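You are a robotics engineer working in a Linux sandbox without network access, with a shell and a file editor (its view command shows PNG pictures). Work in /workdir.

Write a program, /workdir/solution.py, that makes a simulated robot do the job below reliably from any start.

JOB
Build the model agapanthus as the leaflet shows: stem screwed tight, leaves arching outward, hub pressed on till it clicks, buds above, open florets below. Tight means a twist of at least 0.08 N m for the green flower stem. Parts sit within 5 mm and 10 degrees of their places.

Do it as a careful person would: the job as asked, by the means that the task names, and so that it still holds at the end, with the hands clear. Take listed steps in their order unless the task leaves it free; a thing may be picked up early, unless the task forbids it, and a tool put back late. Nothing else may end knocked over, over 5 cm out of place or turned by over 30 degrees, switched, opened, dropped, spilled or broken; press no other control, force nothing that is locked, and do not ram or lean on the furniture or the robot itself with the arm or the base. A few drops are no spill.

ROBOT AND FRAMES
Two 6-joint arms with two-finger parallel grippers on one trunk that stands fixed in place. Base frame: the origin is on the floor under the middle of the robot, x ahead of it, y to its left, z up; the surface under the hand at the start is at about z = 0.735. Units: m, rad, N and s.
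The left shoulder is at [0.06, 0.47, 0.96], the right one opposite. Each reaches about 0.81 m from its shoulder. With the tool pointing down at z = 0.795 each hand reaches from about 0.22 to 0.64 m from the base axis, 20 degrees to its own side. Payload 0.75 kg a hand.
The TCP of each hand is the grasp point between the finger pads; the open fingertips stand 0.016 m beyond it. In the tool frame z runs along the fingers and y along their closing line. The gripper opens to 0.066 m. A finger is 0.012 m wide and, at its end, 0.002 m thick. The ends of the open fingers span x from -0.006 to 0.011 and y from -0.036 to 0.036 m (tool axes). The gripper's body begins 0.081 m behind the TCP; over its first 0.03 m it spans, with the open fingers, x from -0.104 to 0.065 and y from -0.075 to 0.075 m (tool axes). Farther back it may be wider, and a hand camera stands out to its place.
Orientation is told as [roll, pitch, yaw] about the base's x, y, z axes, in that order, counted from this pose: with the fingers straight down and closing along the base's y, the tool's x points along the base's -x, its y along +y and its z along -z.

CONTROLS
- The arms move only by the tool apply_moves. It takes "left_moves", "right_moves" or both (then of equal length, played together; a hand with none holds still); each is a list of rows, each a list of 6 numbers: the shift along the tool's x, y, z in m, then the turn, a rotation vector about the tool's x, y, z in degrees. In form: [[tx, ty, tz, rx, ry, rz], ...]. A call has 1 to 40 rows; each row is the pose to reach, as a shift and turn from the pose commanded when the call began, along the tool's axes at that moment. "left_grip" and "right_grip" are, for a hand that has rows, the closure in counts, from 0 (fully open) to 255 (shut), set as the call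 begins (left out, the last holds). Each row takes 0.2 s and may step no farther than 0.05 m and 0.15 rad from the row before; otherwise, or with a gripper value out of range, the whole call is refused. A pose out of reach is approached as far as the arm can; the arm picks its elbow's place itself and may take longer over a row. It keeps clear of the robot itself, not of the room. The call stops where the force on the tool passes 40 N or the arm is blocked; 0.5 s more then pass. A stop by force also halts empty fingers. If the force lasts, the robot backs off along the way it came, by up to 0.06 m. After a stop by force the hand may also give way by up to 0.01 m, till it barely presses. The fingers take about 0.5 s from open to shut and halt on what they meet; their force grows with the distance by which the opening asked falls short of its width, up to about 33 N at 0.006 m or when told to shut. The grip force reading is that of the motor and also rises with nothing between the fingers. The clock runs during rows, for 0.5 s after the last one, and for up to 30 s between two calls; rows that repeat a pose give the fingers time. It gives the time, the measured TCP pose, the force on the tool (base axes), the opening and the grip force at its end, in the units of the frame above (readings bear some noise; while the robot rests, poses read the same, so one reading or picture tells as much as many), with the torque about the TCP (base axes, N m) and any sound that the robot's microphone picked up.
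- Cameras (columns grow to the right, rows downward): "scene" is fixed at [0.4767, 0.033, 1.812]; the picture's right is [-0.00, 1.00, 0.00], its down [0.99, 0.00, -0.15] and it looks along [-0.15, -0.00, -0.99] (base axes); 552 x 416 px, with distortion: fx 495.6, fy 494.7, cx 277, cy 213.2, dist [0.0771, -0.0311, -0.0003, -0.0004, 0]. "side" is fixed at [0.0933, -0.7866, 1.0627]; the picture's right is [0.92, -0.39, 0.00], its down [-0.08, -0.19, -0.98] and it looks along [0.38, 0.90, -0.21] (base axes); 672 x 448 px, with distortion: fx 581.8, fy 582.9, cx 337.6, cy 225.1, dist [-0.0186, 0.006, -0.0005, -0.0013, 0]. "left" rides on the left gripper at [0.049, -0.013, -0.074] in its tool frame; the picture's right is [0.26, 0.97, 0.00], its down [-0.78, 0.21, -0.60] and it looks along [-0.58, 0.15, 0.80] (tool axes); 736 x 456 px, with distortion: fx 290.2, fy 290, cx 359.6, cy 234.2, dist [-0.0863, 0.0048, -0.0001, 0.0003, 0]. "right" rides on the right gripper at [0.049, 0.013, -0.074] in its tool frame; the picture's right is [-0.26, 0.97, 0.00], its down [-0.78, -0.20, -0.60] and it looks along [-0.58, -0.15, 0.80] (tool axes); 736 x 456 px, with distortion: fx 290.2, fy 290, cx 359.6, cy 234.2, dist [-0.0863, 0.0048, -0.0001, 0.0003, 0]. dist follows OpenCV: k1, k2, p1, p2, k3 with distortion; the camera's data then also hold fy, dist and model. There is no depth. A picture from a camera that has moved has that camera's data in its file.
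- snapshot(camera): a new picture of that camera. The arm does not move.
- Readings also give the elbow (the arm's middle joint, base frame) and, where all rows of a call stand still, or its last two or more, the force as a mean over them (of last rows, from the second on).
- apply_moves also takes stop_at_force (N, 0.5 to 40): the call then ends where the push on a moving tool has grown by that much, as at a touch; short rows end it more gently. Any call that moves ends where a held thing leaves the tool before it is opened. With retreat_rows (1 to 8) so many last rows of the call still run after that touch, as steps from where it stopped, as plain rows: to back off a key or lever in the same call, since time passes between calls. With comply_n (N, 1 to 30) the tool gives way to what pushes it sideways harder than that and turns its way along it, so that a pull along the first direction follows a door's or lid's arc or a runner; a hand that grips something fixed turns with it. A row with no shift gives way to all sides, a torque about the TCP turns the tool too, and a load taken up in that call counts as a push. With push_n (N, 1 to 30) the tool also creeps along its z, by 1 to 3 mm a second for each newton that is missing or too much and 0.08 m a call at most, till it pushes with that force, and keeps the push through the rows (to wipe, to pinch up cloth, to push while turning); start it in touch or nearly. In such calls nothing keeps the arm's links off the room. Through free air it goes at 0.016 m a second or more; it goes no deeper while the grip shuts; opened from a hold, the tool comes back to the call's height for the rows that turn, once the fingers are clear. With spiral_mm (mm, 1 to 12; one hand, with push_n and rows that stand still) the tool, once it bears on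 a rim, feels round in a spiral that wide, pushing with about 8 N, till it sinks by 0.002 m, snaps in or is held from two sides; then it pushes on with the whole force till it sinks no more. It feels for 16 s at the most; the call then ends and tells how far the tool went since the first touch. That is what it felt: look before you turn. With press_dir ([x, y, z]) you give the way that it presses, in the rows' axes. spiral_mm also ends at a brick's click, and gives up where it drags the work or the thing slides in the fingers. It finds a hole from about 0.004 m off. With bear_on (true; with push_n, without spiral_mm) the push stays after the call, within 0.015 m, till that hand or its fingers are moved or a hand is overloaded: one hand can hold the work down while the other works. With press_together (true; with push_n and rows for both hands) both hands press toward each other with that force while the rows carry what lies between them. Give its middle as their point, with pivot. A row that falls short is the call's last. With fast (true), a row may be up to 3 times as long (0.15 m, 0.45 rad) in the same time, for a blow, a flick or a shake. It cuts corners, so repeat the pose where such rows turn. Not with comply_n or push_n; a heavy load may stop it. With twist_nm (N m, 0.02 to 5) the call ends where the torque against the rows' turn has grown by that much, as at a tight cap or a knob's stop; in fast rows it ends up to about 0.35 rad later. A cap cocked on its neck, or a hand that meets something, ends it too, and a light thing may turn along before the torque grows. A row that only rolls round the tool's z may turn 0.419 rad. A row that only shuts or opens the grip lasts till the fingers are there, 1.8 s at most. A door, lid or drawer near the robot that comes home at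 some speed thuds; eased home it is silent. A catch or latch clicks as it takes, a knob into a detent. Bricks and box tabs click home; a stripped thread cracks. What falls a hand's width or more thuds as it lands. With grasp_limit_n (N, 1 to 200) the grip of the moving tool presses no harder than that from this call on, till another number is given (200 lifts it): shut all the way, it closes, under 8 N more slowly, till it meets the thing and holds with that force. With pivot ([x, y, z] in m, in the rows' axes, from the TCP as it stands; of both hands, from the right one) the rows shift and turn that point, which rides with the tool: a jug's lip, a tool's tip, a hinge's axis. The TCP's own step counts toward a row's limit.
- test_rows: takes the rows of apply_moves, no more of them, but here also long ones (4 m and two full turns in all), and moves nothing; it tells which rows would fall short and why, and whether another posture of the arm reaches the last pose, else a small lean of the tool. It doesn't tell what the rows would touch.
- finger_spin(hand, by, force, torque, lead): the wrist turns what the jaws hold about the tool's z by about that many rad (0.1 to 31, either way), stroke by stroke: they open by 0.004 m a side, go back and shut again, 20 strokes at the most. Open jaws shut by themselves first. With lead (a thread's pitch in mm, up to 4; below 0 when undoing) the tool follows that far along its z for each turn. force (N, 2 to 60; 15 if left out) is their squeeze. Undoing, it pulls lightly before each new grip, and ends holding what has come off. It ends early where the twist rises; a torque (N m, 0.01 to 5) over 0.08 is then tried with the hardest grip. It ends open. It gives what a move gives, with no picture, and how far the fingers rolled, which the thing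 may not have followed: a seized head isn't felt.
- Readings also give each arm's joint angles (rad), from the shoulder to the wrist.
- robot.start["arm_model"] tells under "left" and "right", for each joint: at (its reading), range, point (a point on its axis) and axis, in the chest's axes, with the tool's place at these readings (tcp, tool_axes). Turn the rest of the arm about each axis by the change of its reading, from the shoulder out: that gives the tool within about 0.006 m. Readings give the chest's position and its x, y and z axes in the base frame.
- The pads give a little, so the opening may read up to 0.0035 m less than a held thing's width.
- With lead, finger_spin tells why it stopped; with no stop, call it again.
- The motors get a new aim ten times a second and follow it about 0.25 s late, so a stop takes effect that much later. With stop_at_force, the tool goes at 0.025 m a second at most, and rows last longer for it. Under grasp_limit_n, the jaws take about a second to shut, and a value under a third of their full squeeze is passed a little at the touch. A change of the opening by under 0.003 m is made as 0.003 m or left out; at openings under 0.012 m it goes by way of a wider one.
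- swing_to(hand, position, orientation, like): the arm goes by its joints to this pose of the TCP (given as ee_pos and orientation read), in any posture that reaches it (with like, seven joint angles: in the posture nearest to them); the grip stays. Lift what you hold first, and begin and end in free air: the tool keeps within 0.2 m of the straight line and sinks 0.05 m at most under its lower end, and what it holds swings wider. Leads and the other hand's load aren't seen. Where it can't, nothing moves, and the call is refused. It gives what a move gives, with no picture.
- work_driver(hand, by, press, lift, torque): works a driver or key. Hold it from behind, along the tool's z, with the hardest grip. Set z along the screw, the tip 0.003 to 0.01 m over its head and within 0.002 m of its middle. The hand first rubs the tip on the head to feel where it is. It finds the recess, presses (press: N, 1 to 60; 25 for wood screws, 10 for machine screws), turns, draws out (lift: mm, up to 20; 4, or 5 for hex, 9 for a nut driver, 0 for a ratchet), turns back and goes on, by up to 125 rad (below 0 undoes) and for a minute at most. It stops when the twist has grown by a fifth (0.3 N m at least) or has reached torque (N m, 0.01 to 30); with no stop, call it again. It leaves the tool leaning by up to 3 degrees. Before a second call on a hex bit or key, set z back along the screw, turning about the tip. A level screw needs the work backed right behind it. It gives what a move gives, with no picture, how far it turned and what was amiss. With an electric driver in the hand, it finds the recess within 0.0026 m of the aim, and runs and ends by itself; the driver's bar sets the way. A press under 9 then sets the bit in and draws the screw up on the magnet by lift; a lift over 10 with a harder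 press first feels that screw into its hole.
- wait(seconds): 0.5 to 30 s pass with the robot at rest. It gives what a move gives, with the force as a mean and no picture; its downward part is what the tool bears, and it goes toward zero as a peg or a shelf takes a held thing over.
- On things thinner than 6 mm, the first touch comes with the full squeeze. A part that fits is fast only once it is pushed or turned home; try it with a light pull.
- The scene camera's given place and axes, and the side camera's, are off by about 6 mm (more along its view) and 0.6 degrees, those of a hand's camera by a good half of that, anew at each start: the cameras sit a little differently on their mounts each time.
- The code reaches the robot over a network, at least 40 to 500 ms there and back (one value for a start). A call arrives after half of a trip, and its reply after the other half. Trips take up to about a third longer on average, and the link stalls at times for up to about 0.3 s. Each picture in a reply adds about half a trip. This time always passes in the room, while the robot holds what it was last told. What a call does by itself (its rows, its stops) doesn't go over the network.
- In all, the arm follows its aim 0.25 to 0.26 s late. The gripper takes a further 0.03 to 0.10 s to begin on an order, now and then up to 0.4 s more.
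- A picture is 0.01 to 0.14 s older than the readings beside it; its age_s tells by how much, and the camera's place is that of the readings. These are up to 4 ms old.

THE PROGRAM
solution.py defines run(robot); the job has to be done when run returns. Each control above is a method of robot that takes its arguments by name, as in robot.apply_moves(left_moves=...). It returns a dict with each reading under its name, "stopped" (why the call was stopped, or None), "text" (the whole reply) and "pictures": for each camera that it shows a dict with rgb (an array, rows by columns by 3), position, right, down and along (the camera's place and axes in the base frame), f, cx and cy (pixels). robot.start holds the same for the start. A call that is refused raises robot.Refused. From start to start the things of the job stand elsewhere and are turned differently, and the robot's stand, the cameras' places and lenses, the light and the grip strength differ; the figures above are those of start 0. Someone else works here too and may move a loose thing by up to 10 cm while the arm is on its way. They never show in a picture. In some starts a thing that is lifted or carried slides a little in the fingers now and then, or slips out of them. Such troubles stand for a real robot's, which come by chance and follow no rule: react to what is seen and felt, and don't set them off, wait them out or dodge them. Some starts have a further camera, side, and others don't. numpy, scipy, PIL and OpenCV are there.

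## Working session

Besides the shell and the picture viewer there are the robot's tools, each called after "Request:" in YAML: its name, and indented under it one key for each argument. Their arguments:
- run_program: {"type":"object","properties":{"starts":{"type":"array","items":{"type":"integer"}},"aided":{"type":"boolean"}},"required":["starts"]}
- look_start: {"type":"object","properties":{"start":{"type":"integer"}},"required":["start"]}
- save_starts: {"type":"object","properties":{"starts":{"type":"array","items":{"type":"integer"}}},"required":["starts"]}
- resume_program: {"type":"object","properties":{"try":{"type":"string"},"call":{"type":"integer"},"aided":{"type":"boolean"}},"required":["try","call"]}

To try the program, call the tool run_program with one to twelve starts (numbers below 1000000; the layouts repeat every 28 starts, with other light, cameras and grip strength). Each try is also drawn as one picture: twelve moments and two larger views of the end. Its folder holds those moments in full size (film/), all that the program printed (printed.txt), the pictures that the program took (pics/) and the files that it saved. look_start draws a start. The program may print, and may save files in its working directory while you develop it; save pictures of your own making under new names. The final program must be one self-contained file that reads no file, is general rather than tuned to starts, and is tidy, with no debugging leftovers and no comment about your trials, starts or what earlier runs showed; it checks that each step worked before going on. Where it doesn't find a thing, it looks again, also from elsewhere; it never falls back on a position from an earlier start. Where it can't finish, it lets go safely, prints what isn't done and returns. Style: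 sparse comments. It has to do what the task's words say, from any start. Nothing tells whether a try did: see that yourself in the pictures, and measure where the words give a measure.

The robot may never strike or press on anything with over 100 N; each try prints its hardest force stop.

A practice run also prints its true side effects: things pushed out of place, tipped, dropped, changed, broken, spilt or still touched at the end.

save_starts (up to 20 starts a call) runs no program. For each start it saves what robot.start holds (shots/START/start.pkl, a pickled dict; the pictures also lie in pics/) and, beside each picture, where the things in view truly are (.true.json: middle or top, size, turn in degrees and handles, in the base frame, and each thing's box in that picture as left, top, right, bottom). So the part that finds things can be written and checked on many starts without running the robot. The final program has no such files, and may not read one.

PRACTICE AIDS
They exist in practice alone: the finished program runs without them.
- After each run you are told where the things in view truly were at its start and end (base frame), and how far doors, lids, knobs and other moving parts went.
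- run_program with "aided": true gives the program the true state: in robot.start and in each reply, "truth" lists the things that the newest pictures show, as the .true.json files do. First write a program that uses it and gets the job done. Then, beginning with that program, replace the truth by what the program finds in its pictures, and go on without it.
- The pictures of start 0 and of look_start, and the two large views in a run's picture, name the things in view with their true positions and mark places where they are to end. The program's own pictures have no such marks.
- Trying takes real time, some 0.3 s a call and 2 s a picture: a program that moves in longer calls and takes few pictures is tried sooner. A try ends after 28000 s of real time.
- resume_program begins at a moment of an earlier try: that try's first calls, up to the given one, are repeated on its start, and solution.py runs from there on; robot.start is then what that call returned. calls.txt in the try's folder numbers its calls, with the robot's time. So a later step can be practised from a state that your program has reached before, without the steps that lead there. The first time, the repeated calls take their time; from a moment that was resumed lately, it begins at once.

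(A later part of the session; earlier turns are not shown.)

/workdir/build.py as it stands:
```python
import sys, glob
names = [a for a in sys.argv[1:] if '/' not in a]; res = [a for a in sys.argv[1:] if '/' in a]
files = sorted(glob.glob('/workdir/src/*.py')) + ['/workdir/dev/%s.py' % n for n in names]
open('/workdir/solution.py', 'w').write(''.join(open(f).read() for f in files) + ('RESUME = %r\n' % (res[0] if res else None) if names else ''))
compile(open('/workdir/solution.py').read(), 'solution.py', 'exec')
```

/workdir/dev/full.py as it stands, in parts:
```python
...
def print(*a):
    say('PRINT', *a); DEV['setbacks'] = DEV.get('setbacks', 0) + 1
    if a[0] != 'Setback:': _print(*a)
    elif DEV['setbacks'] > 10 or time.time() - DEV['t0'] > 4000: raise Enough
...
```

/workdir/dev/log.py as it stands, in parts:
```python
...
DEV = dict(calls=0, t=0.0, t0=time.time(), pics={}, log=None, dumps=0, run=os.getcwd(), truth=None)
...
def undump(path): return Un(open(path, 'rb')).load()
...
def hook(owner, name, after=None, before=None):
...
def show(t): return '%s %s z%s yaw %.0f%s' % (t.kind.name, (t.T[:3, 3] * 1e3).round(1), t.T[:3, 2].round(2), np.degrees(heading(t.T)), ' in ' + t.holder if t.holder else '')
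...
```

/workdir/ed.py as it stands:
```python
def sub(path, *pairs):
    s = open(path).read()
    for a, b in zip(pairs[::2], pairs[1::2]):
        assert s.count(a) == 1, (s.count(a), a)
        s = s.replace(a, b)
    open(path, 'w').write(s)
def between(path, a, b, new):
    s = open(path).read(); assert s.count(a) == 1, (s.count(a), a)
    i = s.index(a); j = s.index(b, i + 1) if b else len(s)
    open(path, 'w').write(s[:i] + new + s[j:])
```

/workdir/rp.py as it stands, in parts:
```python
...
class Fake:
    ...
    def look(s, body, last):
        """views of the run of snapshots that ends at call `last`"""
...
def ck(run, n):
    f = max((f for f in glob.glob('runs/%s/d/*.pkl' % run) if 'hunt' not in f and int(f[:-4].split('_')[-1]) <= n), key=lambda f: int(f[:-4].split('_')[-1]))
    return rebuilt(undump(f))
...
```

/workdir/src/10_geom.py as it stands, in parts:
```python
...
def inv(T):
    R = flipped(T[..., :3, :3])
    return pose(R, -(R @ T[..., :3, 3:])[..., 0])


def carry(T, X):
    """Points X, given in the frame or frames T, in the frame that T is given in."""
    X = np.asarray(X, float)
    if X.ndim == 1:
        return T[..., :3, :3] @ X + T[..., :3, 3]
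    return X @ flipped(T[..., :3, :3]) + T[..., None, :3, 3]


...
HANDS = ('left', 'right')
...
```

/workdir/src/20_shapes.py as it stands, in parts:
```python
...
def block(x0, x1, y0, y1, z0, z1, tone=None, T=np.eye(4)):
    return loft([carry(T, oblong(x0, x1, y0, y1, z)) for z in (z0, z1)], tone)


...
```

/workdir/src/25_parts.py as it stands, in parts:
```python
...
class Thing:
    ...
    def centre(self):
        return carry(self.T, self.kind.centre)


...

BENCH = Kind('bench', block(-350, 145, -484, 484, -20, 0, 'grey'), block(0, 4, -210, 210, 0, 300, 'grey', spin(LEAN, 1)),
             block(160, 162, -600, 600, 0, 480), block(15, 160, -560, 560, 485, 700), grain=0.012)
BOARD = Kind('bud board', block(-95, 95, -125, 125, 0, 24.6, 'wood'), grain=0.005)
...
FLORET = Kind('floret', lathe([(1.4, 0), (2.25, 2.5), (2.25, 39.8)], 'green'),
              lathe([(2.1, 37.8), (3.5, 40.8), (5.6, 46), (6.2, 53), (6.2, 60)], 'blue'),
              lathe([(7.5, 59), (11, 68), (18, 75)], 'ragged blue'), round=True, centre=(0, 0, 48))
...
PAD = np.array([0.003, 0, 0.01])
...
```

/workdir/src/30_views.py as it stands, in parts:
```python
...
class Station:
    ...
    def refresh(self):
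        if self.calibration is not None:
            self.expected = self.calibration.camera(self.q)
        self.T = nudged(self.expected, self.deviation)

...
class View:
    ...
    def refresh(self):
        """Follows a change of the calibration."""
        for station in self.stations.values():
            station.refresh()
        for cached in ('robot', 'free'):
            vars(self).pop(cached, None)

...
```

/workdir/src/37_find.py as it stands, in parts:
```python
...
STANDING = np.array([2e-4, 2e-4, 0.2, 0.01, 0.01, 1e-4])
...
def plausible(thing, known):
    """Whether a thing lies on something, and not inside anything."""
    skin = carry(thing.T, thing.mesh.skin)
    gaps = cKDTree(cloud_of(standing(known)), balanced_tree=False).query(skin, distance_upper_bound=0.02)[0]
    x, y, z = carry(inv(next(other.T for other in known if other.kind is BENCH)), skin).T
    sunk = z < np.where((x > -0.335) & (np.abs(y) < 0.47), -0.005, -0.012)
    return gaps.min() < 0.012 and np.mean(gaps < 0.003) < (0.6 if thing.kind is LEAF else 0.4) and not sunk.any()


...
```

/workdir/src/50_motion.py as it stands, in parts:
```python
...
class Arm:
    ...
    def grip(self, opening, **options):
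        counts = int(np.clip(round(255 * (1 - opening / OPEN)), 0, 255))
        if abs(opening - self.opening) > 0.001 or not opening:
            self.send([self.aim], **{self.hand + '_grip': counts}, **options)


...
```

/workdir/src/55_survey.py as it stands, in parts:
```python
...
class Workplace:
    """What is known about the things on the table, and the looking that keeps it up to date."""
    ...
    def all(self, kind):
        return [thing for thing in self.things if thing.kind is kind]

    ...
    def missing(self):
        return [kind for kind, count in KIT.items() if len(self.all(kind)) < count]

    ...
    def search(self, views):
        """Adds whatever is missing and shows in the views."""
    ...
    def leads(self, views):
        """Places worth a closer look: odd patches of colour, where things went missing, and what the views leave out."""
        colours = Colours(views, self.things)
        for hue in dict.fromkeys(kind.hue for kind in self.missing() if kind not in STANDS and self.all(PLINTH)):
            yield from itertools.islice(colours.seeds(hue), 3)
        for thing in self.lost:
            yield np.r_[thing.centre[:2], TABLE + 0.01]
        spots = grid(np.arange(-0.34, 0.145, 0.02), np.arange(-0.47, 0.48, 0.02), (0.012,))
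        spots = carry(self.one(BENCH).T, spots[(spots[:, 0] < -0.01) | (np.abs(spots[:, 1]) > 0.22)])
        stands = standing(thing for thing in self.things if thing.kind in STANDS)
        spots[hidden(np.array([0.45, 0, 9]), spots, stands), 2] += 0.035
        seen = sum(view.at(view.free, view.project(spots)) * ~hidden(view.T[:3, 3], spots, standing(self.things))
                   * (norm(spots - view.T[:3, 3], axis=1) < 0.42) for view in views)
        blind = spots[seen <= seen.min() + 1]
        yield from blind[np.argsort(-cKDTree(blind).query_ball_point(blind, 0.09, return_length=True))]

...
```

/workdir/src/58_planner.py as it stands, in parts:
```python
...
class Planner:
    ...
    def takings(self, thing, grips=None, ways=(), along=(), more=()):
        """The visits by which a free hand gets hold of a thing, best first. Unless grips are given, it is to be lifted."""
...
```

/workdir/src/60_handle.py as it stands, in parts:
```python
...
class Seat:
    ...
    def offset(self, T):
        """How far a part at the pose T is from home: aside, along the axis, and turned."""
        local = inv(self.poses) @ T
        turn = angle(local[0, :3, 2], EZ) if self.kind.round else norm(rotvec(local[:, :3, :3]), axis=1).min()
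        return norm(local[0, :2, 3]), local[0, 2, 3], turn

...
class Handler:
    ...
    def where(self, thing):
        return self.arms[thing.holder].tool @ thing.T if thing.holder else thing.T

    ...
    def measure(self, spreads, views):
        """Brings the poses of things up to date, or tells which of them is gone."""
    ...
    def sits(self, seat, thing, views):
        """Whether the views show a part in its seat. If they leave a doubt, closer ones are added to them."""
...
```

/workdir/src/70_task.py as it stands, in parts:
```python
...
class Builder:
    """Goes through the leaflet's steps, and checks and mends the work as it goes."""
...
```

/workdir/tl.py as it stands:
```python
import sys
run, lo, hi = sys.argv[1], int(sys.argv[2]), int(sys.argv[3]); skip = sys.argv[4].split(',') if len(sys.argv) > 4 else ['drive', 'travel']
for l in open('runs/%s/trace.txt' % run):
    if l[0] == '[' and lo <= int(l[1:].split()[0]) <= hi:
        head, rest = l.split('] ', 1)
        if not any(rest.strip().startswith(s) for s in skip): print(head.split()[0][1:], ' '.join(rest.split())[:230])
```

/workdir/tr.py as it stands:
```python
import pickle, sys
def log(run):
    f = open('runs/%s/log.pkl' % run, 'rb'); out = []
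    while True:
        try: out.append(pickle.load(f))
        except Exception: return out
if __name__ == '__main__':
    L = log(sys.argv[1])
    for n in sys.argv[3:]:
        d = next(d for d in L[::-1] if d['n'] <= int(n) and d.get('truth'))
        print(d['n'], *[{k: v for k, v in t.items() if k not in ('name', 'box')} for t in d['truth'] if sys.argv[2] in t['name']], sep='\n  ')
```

View /workdir/v/a.png

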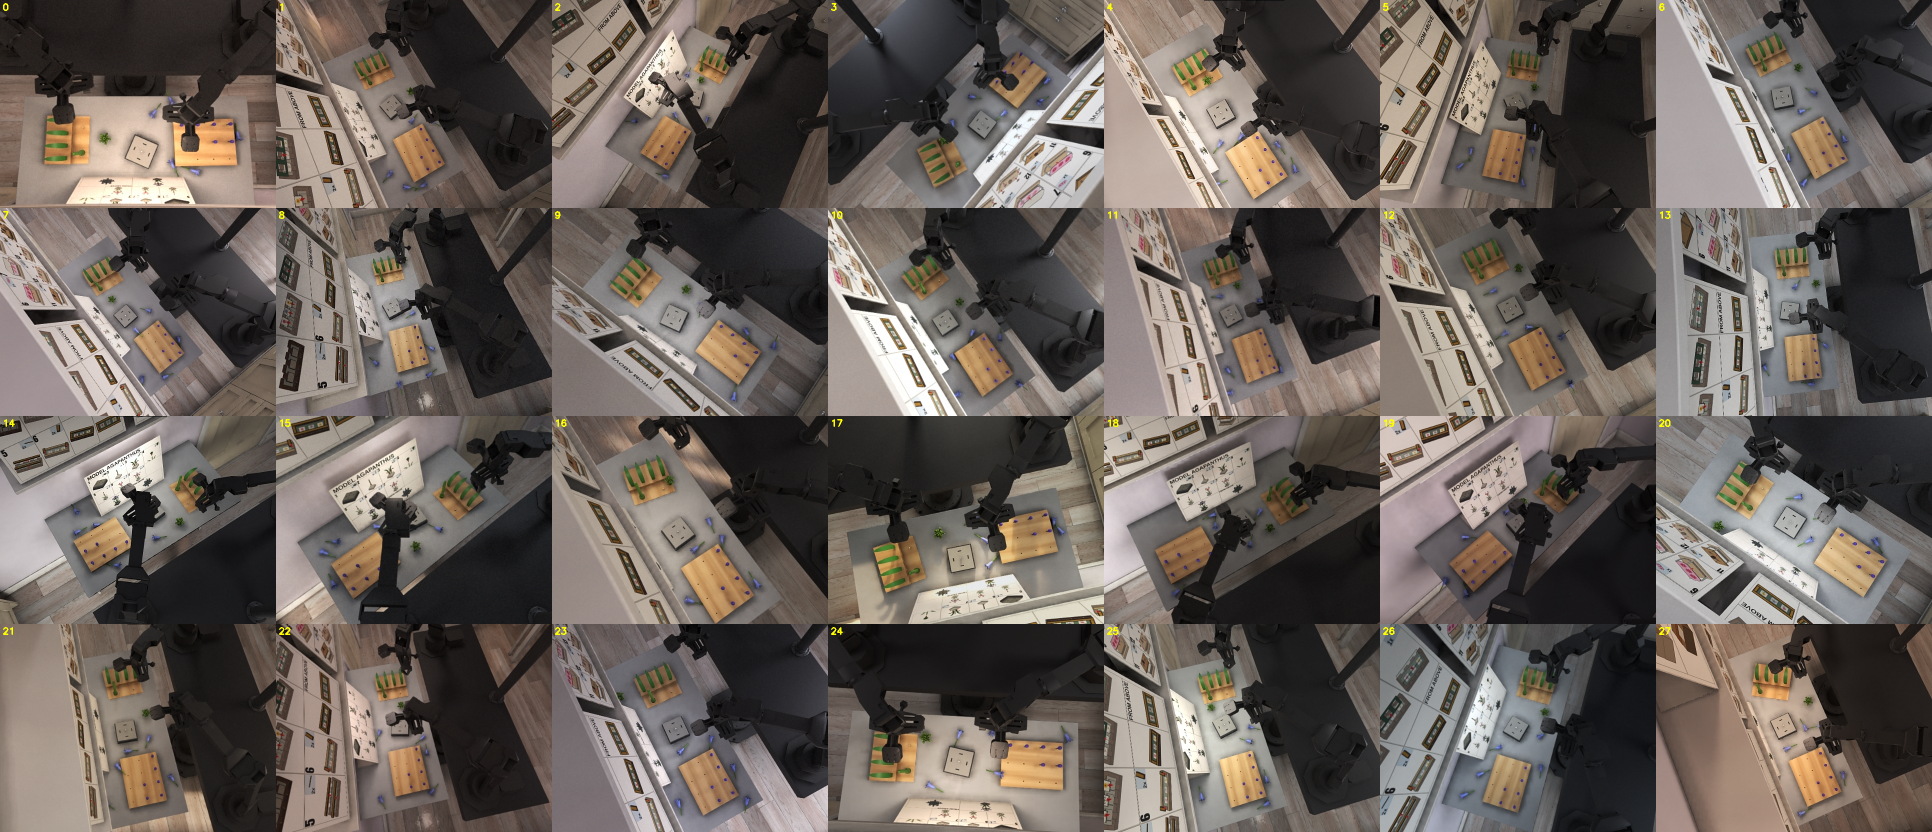

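```bash
cd /workdir; cat > e_.py <<'E'
from ed import *
sub('src/25_parts.py','block(-350, 145, -484','block(-350, 132, -484','block(160, 162, -600, 600, 0, 480), block(15, 160,','block(108, 110, -800, 700, 0, 480), block(15, 110,')
sub('src/55_survey.py','np.arange(-0.34, 0.145, 0.02)','np.arange(-0.34, 0.1, 0.02)')
E
python e_.py; python build.py log full; cat off.py | head -12; cat > t35.py <<'E'
# t35.py RUN last_call : replay the first hunt with all pictures up to a call
from rp import *
run,last=sys.argv[1],int(sys.argv[2])
f=sorted(glob.glob('runs/%s/d/hunt_*.pkl'%run),key=lambda f:int(f[:-4].split('_')[-1]))[0]; n0=int(f[:-4].split('_')[-1])
s,v=undump(f); F=Fake(run)
for w in v: w.refresh()
G=Workplace.search.__globals__
s.search(v); print('missing',[k.name for k in s.missing()])
hook(G,'plausible',after=lambda r,t,k: _p(r,t,k))
hook(G,'settle',after=lambda r,*a,**k: DEV.update(settle=r))
def _p(r,t,k):
    x,y,z=carry(inv(k[0].T)@t.T,t.mesh.skin).T; print('  plaus',r,round(DEV['settle'],2),show(t),'lowest',np.round([x[z.argmin()],y[z.argmin()],z.min()],3))
for n in range(n0+1,last+1):
    if F.L[n]['call']=='snapshot': v+=F.look(s.body,n)
s.search(v); print('missing',[k.name for k in s.missing()])
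for t in s.all(FLORET): print(show(t), t.centre.round(3))
for t in F.L[n0].get('truth') or []:
    if 'floret' in t['name']: print(t)
E
python t35.py 032_start12 59; python tl.py 032_start8 50 150 | cut -c1-150 | head -30; python tl.py 032_start2 50 180 drive,travel,measure,grip | cut -c1-150 | head -40
```

```text
import glob, pickle, os, time
for f in sorted(glob.glob('src/*.py')): exec(compile(open(f).read(), f, 'exec'))
from ld import load, pics, rgb as _rgb
from mont import mont
np.set_printoptions(precision=4, suppress=True, linewidth=200)
NOM = {'left': pose(rot([-0.54388, -0.41898, 1.26332]), [0.049, -0.013, -0.074]), 'right': pose(rot([-0.44805, -0.58337, 1.75938]), [0.049, 0.013, -0.074])}
def mkviews(run):
    L = load(run); rig = Rig(NOM); V = []; fixed = {}; cache = {}
    for p in pics(L):
        r = p['reading']; st = {}
        for h in HANDS:
            if (id(r), h) not in cache: cache[id(r), h] = Station((0.001, 0.0003), calibration=rig.arms[h], q=read_joints(r, h))
missing ['floret']
  plaus False 0.91 floret [368.9 639.4 720. ] z[-0.01 -0.91  0.42] yaw 3 lowest [-0.248  0.516 -0.016]
  plaus False 0.51 bud [368.8 638.9 720.4] z[-0.01 -0.91  0.41] yaw 3 lowest [-0.248  0.516 -0.015]
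  plaus False 0.92 floret [368.9 639.2 720.3] z[-0.01 -0.91  0.42] yaw -174 lowest [-0.248  0.516 -0.015]
  plaus False 0.46 bud [369.1 637.1 722.3] z[-0.02 -0.92  0.39] yaw -175 lowest [-0.247  0.514 -0.014]
  plaus False 0.91 floret [368.8 639.2 720.3] z[-0.01 -0.91  0.42] yaw -158 lowest [-0.247  0.516 -0.015]
  plaus False 0.41 bud [368.6 633.3 723.8] z[ 0.   -0.93  0.37] yaw -160 lowest [-0.247  0.51  -0.012]
  plaus True 0.0 floret [347.  406.9 735.8] z[-0.1   0.34  0.93] yaw 57 lowest [-0.268  0.287  0.001]
  plaus True 0.0 bud [345.2 407.6 735.9] z[-0.14  0.35  0.92] yaw 57 lowest [-0.27   0.287  0.001]
  plaus True 0.02 floret [344.  533.  736.3] z[-0.04 -0.63  0.77] yaw -139 lowest [-0.273  0.411  0.001]
  plaus True 0.02 bud [343.9 532.9 736.3] z[-0.04 -0.64  0.77] yaw -139 lowest [-0.273  0.411  0.001]
missing ['floret']
floret [544.6 -23.1 735.7] z[-0.97  0.09  0.22] yaw -99 [ 0.498 -0.019  0.746]
floret [595.4 214.6 735. ] z[-0.97 -0.07  0.22] yaw -84 [0.549 0.211 0.746]
floret [364.5 268.1 736.3] z[ 0.86 -0.47  0.22] yaw 110 [0.406 0.246 0.747]
floret [233.3 351.9 726. ] z[0.93 0.16 0.34] yaw 151 [0.278 0.36  0.742]
{'name': 'open blue floret', 'centre': [0.363, 0.611, 0.736], 'size': [0.036, 0.036, 0.076], 'yaw': -17.0, 'tilt': 65, 'foot_top_z': [0.697, 0.775]}
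{'name': 'open blue floret', 'centre': [0.506, -0.012, 0.745], 'size': [0.036, 0.036, 0.076], 'yaw': -95.0, 'tilt': 78, 'foot_top_z': [0.719, 0.77]}
{'name': 'open blue floret', 'centre': [0.393, 0.256, 0.745], 'size': [0.036, 0.036, 0.076], 'yaw': 59.0, 'tilt': 78, 'foot_top_z': [0.715, 0.774]}
{'name': 'open blue floret', 'centre': [0.264, 0.363, 0.739], 'size': [0.036, 0.036, 0.076], 'yaw': 95.0, 'tilt': 70, 'foot_top_z': [0.705, 0.773]}
{'name': 'open blue floret', 'centre': [0.555, 0.219, 0.745], 'size': [0.036, 0.036, 0.076], 'yaw': -85.0, 'tilt': 78, 'foot_top_z': [0.719, 0.771]}
55 CLOSEUPS [0.556 0.433 0.751] ['floret']
59 CLOSEUPS [ 0.665 -0.424 0.747] ['floret']
63 CLOSEUPS [0.696 0.277 0.747] ['floret']
67 CLOSEUPS [ 0.384 -0.347 0.782] ['floret']
71 CLOSEUPS [0.296 0.332 0.747] ['floret']
75 CLOSEUPS [ 0.324 -0.328 0.747] ['floret']
79 CLOSEUPS [0.375 0.353 0.782] ['floret']
83 CLOSEUPS [ 0.744 -0.363 0.747] ['floret']
87 CLOSEUPS [0.257 0.232 0.747] ['floret']
91 CLOSEUPS [0.435 0.374 0.747] ['floret']
95 CLOSEUPS [0.323 0.279 0.743] ['floret']
99 CLOSEUPS [0.374 0.433 0.747] ['floret']
103 CLOSEUPS [ 0.486 -0.506 0.747] ['floret']
107 POINT stem0_107
110 measure [0.9] plinth [477.6 -22.7 735.1] z[-0. 0. 1.] yaw 14
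114 measure [0.93] plinth [477.8 -22.5 735.1] z[-0. 0. 1.] yaw 14
116 grip left 0.0052
127 DRAG [-0.1 -0.07] [-0.103 -0.073]
130 measure [0.97] plinth [375.1 -95.5 735.1] z[-0. 0. 1.] yaw 11
130 TAKE stem [ 500.5 -260.5 739. ] z[-0. -0. 1.] yaw 0 right 0 0.0
133 measure [0.94] stem [ 500.4 -260.9 738.9] z[ 0. -0. 1.] yaw 0
137 measure [0.97] stem [ 500.4 -261. 738.8] z[0. 0. 1.] yaw 0
139 grip right 0.0117
141 measure [0.93] stem [ 2.5 -0. 129.1] z[ 0. 0. -1.] yaw -160 in right
141 INSERT stem right 0.0
145 measure [0.98] plinth [374.9 -95.6 735.1] z[-0. 0. 1.] yaw 11
148 measure [0.96] stem [ 2.6 0. 129. ] z[ 0. 0. -1.] yaw -160 in right
148 measure [0.96 0.96] stem [ 2.5 0. 129.5] z[ 0. -0. -1.] yaw -160 in right plinth [374.8 -95.6 735.1] z[-0. 0. 1.] yaw 11
54 POINT stem0_54
54 TAKE floret [525.4 -37.3 739.1] z[-0.17 0.96 0.22] yaw -170 left 19 0.5
70 PUTDOWN left
74 FORGET floret [406.4 430.7 765.5] z[0.98 0.07 0.21] yaw 97
77 CLOSEUPS [0.453 0.434 0.765] ['floret']
84 confirm True 0.96 bud board [401. 452.9 734.9] z[-0. -0. 1.] yaw 0
84 confirm True 0.83 bud [331.2 355.2 738.2] z[ 0. -0. 1.] yaw 0
84 confirm True 0.75 bud [331.2 420.4 738.4] z[-0. -0. 1.] yaw 0
84 confirm True 0.82 bud [330.9 485.4 738.5] z[ 0. -0. 1.] yaw 0
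84 confirm True 0.81 bud [400.8 485.8 738.4] z[ 0. -0. 1.] yaw 0
84 confirm True 0.88 bud [400.5 550.9 738.7] z[ 0. -0.01 1. ] yaw 0
84 confirm True 0.65 floret [395.9 320.4 737.1] z[ 0.83 -0.54 0.15] yaw 161
84 confirm True 0.92 floret [406.3 430.6 760.9] z[0.97 0.12 0.21] yaw 100
84 ADD floret [406.3 430.6 760.9] z[0.97 0.12 0.21] yaw 100
84 TAKE floret [252.2 269.3 737.6] z[ 0.2 -0.95 0.23] yaw -150 left 5 0.6
96 PUTDOWN left
100 FORGET floret [492.5 272.3 738.3] z[ 0.26 -0.94 0.2 ] yaw -128
103 CLOSEUPS [0.505 0.227 0.765] ['floret']
110 confirm True 0.91 plinth [401.5 142.1 734.9] z[-0. -0. 1.] yaw 17
110 confirm True 0.8 floret [396.8 319.5 737.2] z[ 0.83 -0.51 0.21] yaw 157
110 confirm True 0.81 floret [490.8 274.5 738.4] z[ 0.29 -0.94 0.2 ] yaw -127
110 ADD floret [490.8 274.5 738.4] z[ 0.29 -0.94 0.2 ] yaw -127
110 TAKE hub [419.3 19.8 734.1] z[-0.02 -0.01 1. ] yaw -43 left 15 0.3
122 PUTDOWN left
126 FORGET hub [425.6 531.9 768.6] z[0.9 0.23 0.37] yaw -49
129 CLOSEUPS [0.453 0.539 0.765] ['hub']
136 confirm True 0.93 bud board [401.2 452.7 734.9] z[-0. -0. 1.] yaw 0
136 confirm True 0.81 bud [330.6 485.7 738.3] z[ 0. -0.01 1. ] yaw 0
136 confirm True 0.87 bud [330.4 550.3 738.5] z[0. 0. 1.] yaw 0
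136 confirm True 0.77 bud [400.7 486.1 738. ] z[ 0. -0.01 1. ] yaw 0
136 confirm True 0.9 bud [400.7 550.7 738.3] z[-0. -0. 1.] yaw 0
136 confirm True 0.88 floret [406.4 430.4 760.6] z[0.97 0.13 0.21] yaw 101
136 confirm True 0.88 hub [425.7 531.8 765.5] z[0.9 0.22 0.39] yaw -48
136 ADD hub [425.7 531.8 765.5] z[0.9 0.22 0.39] yaw -48
153 DRAG [-0.09 0. ] [-0.09 -0.001]
156 TAKE stem [458.6 -55.9 739.7] z[-0. -0. 1.] yaw 0 right 1 0.0
167 INSERT stem right 0.1
```

```bash
cd /workdir; cat > e_.py <<'E'
from ed import *
sub('src/37_find.py','sunk = z < np.where((x > -0.335) & (np.abs(y) < 0.47), -0.005, -0.012)','sunk = z < -0.005 - np.maximum(-0.335 - x, np.abs(y) - 0.47).clip(0)')
E
python e_.py; python build.py log full; cat >> t35.py <<'E'
b=Builder(s)
for t in s.all(FLORET): print(t.centre.round(3),[(v.arm.hand,round(v.cost+v.grip.dislike,1),round(v.grip.width*1e3),round(carry(v.grip.tool,PAD)[2]*1e3)) for v in b.planner.takings(t)][:6])
E
python t35.py 032_start12 55 | tail -6 & python t35.py 032_start8 55 | tail -12; wait; cat src/45_grips.py
```

```text
{'name': 'open blue floret', 'centre': [0.555, 0.219, 0.745], 'size': [0.036, 0.036, 0.076], 'yaw': -85.0, 'tilt': 78, 'foot_top_z': [0.719, 0.771]}
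[ 0.498 -0.019  0.746] [('right', np.float64(2.5), 12, 54), ('right', np.float64(2.5), 12, 54), ('right', np.float64(2.7), 12, 55), ('right', np.float64(2.8), 12, 55), ('left', np.float64(2.9), 12, 54), ('left', np.float64(3.0), 12, 54)]
[0.549 0.211 0.746] [('left', np.float64(1.7), 12, 51), ('left', np.float64(1.8), 12, 54), ('left', np.float64(1.9), 12, 54), ('left', np.float64(2.1), 12, 54), ('left', np.float64(2.4), 12, 53), ('left', np.float64(2.4), 12, 55)]
[0.406 0.246 0.747] [('left', np.float64(1.5), 12, 51), ('left', np.float64(1.5), 12, 54), ('left', np.float64(1.6), 12, 53), ('left', np.float64(1.8), 12, 54), ('left', np.float64(1.9), 12, 53), ('left', np.float64(2.0), 12, 54)]
[0.278 0.36  0.742] [('left', np.float64(2.5), 12, 54), ('left', np.float64(2.6), 12, 54), ('left', np.float64(2.8), 12, 54), ('left', np.float64(3.6), 12, 51), ('left', np.float64(3.8), 12, 55), ('left', np.float64(5.1), 12, 55)]
[0.368 0.595 0.741] [('left', np.float64(2.4), 12, 54), ('left', np.float64(2.5), 12, 53), ('left', np.float64(2.6), 12, 54), ('left', np.float64(2.7), 12, 54), ('left', np.float64(2.7), 12, 54), ('left', np.float64(2.8), 12, 53)]
floret [345.  253.1 735.9] z[-0.64  0.72  0.25] yaw -140 [0.314 0.288 0.748]
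floret [313.3 411.7 735.1] z[0.91 0.35 0.24] yaw 118 [0.357 0.429 0.746]
{'name': 'open blue floret', 'centre': [0.385, 0.049, 0.745], 'size': [0.036, 0.036, 0.076], 'yaw': -68.0, 'tilt': 78, 'foot_top_z': [0.719, 0.77]}
{'name': 'open blue floret', 'centre': [0.669, 0.271, 0.745], 'size': [0.036, 0.036, 0.076], 'yaw': -143.0, 'tilt': 78, 'foot_top_z': [0.719, 0.771]}
{'name': 'open blue floret', 'centre': [0.353, 0.427, 0.745], 'size': [0.036, 0.036, 0.076], 'yaw': 108.0, 'tilt': 78, 'foot_top_z': [0.715, 0.774]}
{'name': 'open blue floret', 'centre': [0.328, 0.28, 0.745], 'size': [0.036, 0.036, 0.076], 'yaw': -135.0, 'tilt': 78, 'foot_top_z': [0.715, 0.774]}
{'name': 'open blue floret', 'centre': [0.55, 0.46, 0.737], 'size': [0.036, 0.036, 0.076], 'yaw': 7.0, 'tilt': 67, 'foot_top_z': [0.702, 0.772]}
[0.658 0.278 0.747] [('left', np.float64(2.3), 12, 54), ('left', np.float64(2.4), 12, 55), ('left', np.float64(2.4), 12, 55), ('left', np.float64(2.6), 12, 54), ('left', np.float64(3.0), 12, 54), ('left', np.float64(3.8), 4, 36)]
[0.37  0.043 0.747] [('left', np.float64(0.9), 12, 51), ('left', np.float64(1.0), 12, 51), ('left', np.float64(1.3), 12, 51), ('left', np.float64(1.4), 12, 53), ('left', np.float64(1.5), 12, 53), ('left', np.float64(1.6), 12, 54)]
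[0.544 0.448 0.74 ] [('left', np.float64(3.0), 12, 54), ('left', np.float64(3.0), 12, 54), ('left', np.float64(3.1), 12, 53), ('left', np.float64(3.2), 12, 54), ('left', np.float64(3.2), 12, 54), ('left', np.float64(3.3), 12, 53)]
[0.314 0.288 0.748] [('left', np.float64(0.8), 12, 51), ('left', np.float64(1.3), 12, 51), ('left', np.float64(1.5), 12, 54), ('left', np.float64(1.6), 12, 53), ('left', np.float64(1.8), 12, 54), ('left', np.float64(2.0), 12, 53)]
[0.357 0.429 0.746] [('left', np.float64(1.3), 12, 51), ('left', np.float64(1.5), 12, 51), ('left', np.float64(1.5), 12, 54), ('left', np.float64(1.7), 12, 54), ('left', np.float64(1.8), 12, 54), ('left', np.float64(2.0), 12, 53)]


# ------------------------------------------------------------------- grips

Grip = namedtuple('Grip', 'tool width opening force dislike inserts')
BACKS = np.array([0.036, 0.016, 0])
APPROACH = shift(-np.outer(BACKS, EZ))
HOVER = 0.016
GENTLY = 4
ACROSS = [sign * lean for sign in (1, -1) for lean in range(45, 136, 15)]


def pinches(at, width, leans, turns=(0,), dislike=0.0, play=10, force=200, within=np.eye(4), inserts=True):
    """Grips on a point of a part (mm), with the fingers leaning from its axis and turned about it (degrees).

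    A positive lean puts the hand's camera on the side of the part's foot.
    """
    point = within @ shift(np.array(at) / 1000)
    return [Grip(point @ spin(np.radians(turn)) @ spin(np.radians(lean), 1) @ spin(np.pi, 0) @ shift(-PAD),
                 width / 1000, (width + play) / 1000, force, dislike, inserts) for lean in leans for turn in turns]


def fingertips(at, width, dislike, turns=(0,), back=2.5, within=np.eye(4), inserts=False):
    """Shallow grips, for a part that lies close to the table."""
    return [grip._replace(tool=grip.tool @ shift(-back / 1000 * EZ)) for lean in ACROSS
            for grip in pinches(at, width, (lean,), turns, dislike + abs(abs(lean) - 90) / 60, 5, 15, within, inserts and 45 < lean < 110)]


def on_blade(outward, height, slope):
    return shift(np.array([outward, 0, height]) / 1000) @ spin(np.radians(slope), 1)


GRIPS = {
    STEM: (pinches((0, 0, 120), 13.2, (0,)) + pinches((0, 0, 110), 13.2, (30, 50, 70, 90), dislike=0.3)
           + pinches((0, 0, 60), 13.2, (50, 70, 90), dislike=0.3)
           + pinches((0, 0, 55), 13.2, (-125, -90, -55, 110, 130), dislike=0.5, inserts=False)),
    LEAF: (pinches((0, 0, 32), 2.8, (55, 65, 80, 95), (90, 270))
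           + pinches((2, 0, 46), 18.7, (20, 35, 50, 65), (0,), 0.3, force=GENTLY)
           + pinches((5.7, 0, 59), 20, (0, 15, 30, 45), (0, 180), 0.6, force=GENTLY)
           + pinches((17, 0, 76.6), 20, (0, 15, 30), (0, 180), 1.2, force=GENTLY)
           + pinches((0, 0, 0), 2.4, (55, 75, 95), (90, 270), 0.8, within=on_blade(11.3, 67.9, 33))
           + pinches((0, 0, 0), 2.2, (-90, 60, 90, 120), (90, 270), 0.5, within=on_blade(25.5, 82.5, 56), inserts=False)
           + pinches((0, 0, 28), 2.8, (-120, -90, -60, 120), (90, 270), 0.5, inserts=False)),
    HUB: ([grip for tube in FLORET_TUBES for grip in pinches((0, 0, 24), 9.2, (-25, -10, 10, 30, 50), play=8, within=tube)]
          + pinches((0, 0, 6), 14.6, (110, 140, 180), range(0, 360, 36), 0.5, inserts=False)),
    BUD: (pinches((0, 0, 32), 4.4, (45, 55, 65, 80, 95)) + pinches((0, 0, 63), 13.7, (0, 25, 50, 75), dislike=0.8, force=15)
          + pinches((0, 0, 63), 13.7, (-120, -90, -60, 100, 125), dislike=0.8, force=15, inserts=False)),
    FLORET: (pinches((0, 0, 30), 4.5, (55, 65, 80, 95, 110), dislike=0.2, play=9)
             + pinches((0, 0, 51), 12.2, (80, 95, 110), dislike=0.6, force=15, play=9)
             + pinches((0, 0, 51), 12.2, (-130, -105, -80, 130), dislike=0.6, force=15, play=9, inserts=False)
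             + pinches((0, 0, 30), 4.5, (-130, -95, -60, 130), dislike=0.6, play=9, inserts=False)
             + pinches((0, 0, 10), 4.5, (90, 135), dislike=1.0, play=9, inserts=False)),
}
PICKING_GRIPS = {
    STEM: fingertips((0, 0, 28), 13.2, 1.5) + fingertips((0, 0, 6.7), 24.8, 2),
    LEAF: (fingertips((0, 0, 30), 2.8, 1.5, (90, 270), 6) + fingertips((0, 0, 0), 2.2, 1.5, (90, 270), 6, on_blade(25.5, 82.5, 56))
           + [grip for at, width in (((0, 0, 22), 15.2), ((2, 0, 46), 18.7), ((11.3, 0, 67.9), 20), ((34, 0, 88.3), 18.1))
              for grip in pinches(at, width, range(-165, 180, 30), (0, 180), 1.5, play=8, force=GENTLY, inserts=False)]),
    BUD: fingertips((0, 0, 63), 13.7, 1.2) + fingertips((0, 0, 35), 4.4, 1.5, inserts=True),
    FLORET: (fingertips((0, 0, 53), 12.4, 1.2, inserts=True) + fingertips((0, 0, 35), 4.5, 1.5, inserts=True)
             + fingertips((0, 0, 15), 4.5, 2)),
}
STUD = pinches((0, 0, 48), 5.9, (0, 15, 30, 45), range(0, 360, 15))
SHAFT = GRIPS[STEM][:1]
COLLAR = pinches((0, 0, 9), 24.8, (45, 55, 65), force=24)
CROWN = [grip for lean in (0, 10, 20) for grip in pinches((0, 0, 60), 0, (lean,), range(0, 360, 30), lean / 20, play=0)]


def effort(calibration, poses):
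    """The joint angles for short runs of tool poses, and how awkward each run is."""
    q, stretch = calibration.joints(poses)
    ease = comfort(q, stretch).min(-1)
    usable = (ease > 0) & (np.ptp(q, axis=-2).max(-1) < 0.9)
    return q, np.where(usable, (1 - ease) ** 2 + 0.1 * np.abs(q[..., 0, 3::2]).sum(-1), np.inf)


def tightness(gaps):
    return np.where(gaps > 0, 3 * ramp(gaps, 0.009, 0) ** 2, np.inf)


def turned(T, kind):
    """All poses that look the same as the poses T."""
    turns = spin(np.radians(np.arange(0, 360, 10 if kind.round else 360)))
    return (np.reshape(T, (-1, 1, 4, 4)) @ turns).reshape(-1, 4, 4)


class Visit:
    """The best way for a hand to come up to a part in one of some poses, and to shift it from there along `ways`."""

    def __init__(self, arm, room, grip, parts, ways):
        at = (parts @ grip.tool)[:, None]
        q, costs = effort(arm.calibration, np.concatenate([at @ APPROACH, shift(ways) @ at], 1))
        balls, checked = hand_balls(grip.opening, grip.width), np.isinf(costs)
        while not checked[costs.argmin()]:
            some = [n for n in np.argsort(costs) if not checked[n]][:4]
            gaps = room.clearance(at[some, 0], balls)
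            if (gaps > 0).any():
                gaps[gaps > 0] = room.arm_clearance(arm.calibration, q[some][gaps > 0], balls).min(-1)
            costs[some] += tightness(gaps)
            checked[some] = True
        self.arm, self.pattern, self.choice = arm, grip, costs.argmin()
        self.cost, self.postures = costs.min(), q[self.choice]
        self.grip = grip._replace(tool=inv(parts[0]) @ at[self.choice, 0])
```

```bash
cd /workdir; cat > t36.py <<'E'
from rp import *
run=sys.argv[1]; F=Fake(run); n=max(F.L); b=ck(run,n)
S=[k for k in F.L if F.L[k]['call']=='snapshot' and F.L[k]['args']['camera'] in HANDS][-4:]
views=[w for k in S for w in F.look(b.body,k)]
b.place.close_ups=lambda *a,**k: []
b.handler.measure({b.plinth: STANDING}, views)
for seat in b.seats:
    if seat.part: t=time.time(); print(seat.name,b.handler.sits(seat,seat.part,views),(np.array(seat.offset(seat.part.T))*[1e3,1e3,57.3]).round(1),round(time.time()-t,1))
E
python t36.py 031_start10
```

```text
stem True [ 0.1 -0.2  0.5] 0.1
leaf True [ 0.5 -0.   4.4] 0.1
leaf True [ 0.4 -0.1  4.1] 0.1
leaf True [0.4 0.2 3. ] 0.1
leaf True [ 0.5 -0.   3.5] 0.1
hub True [0.5 0.7 0.8] 0.2
bud True [ 0.6 -0.2  6.2] 0.2
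bud True [ 0.7 -0.1  6.4] 0.1
bud True [ 0.7 -0.   6.3] 0.1
bud True [ 0.8 -0.2  5.9] 0.1
bud True [ 0.8 -0.   5.5] 0.1
bud True [0.8 0.  6.7] 0.1
floret True [0.8 0.  6. ] 0.1
floret True [ 0.7 -0.1  6.4] 0.1
floret True [ 0.8 -0.   6.9] 0.1
floret True [0.9 0.2 5.8] 0.1
floret True [0.7 0.  6.1] 0.1
```

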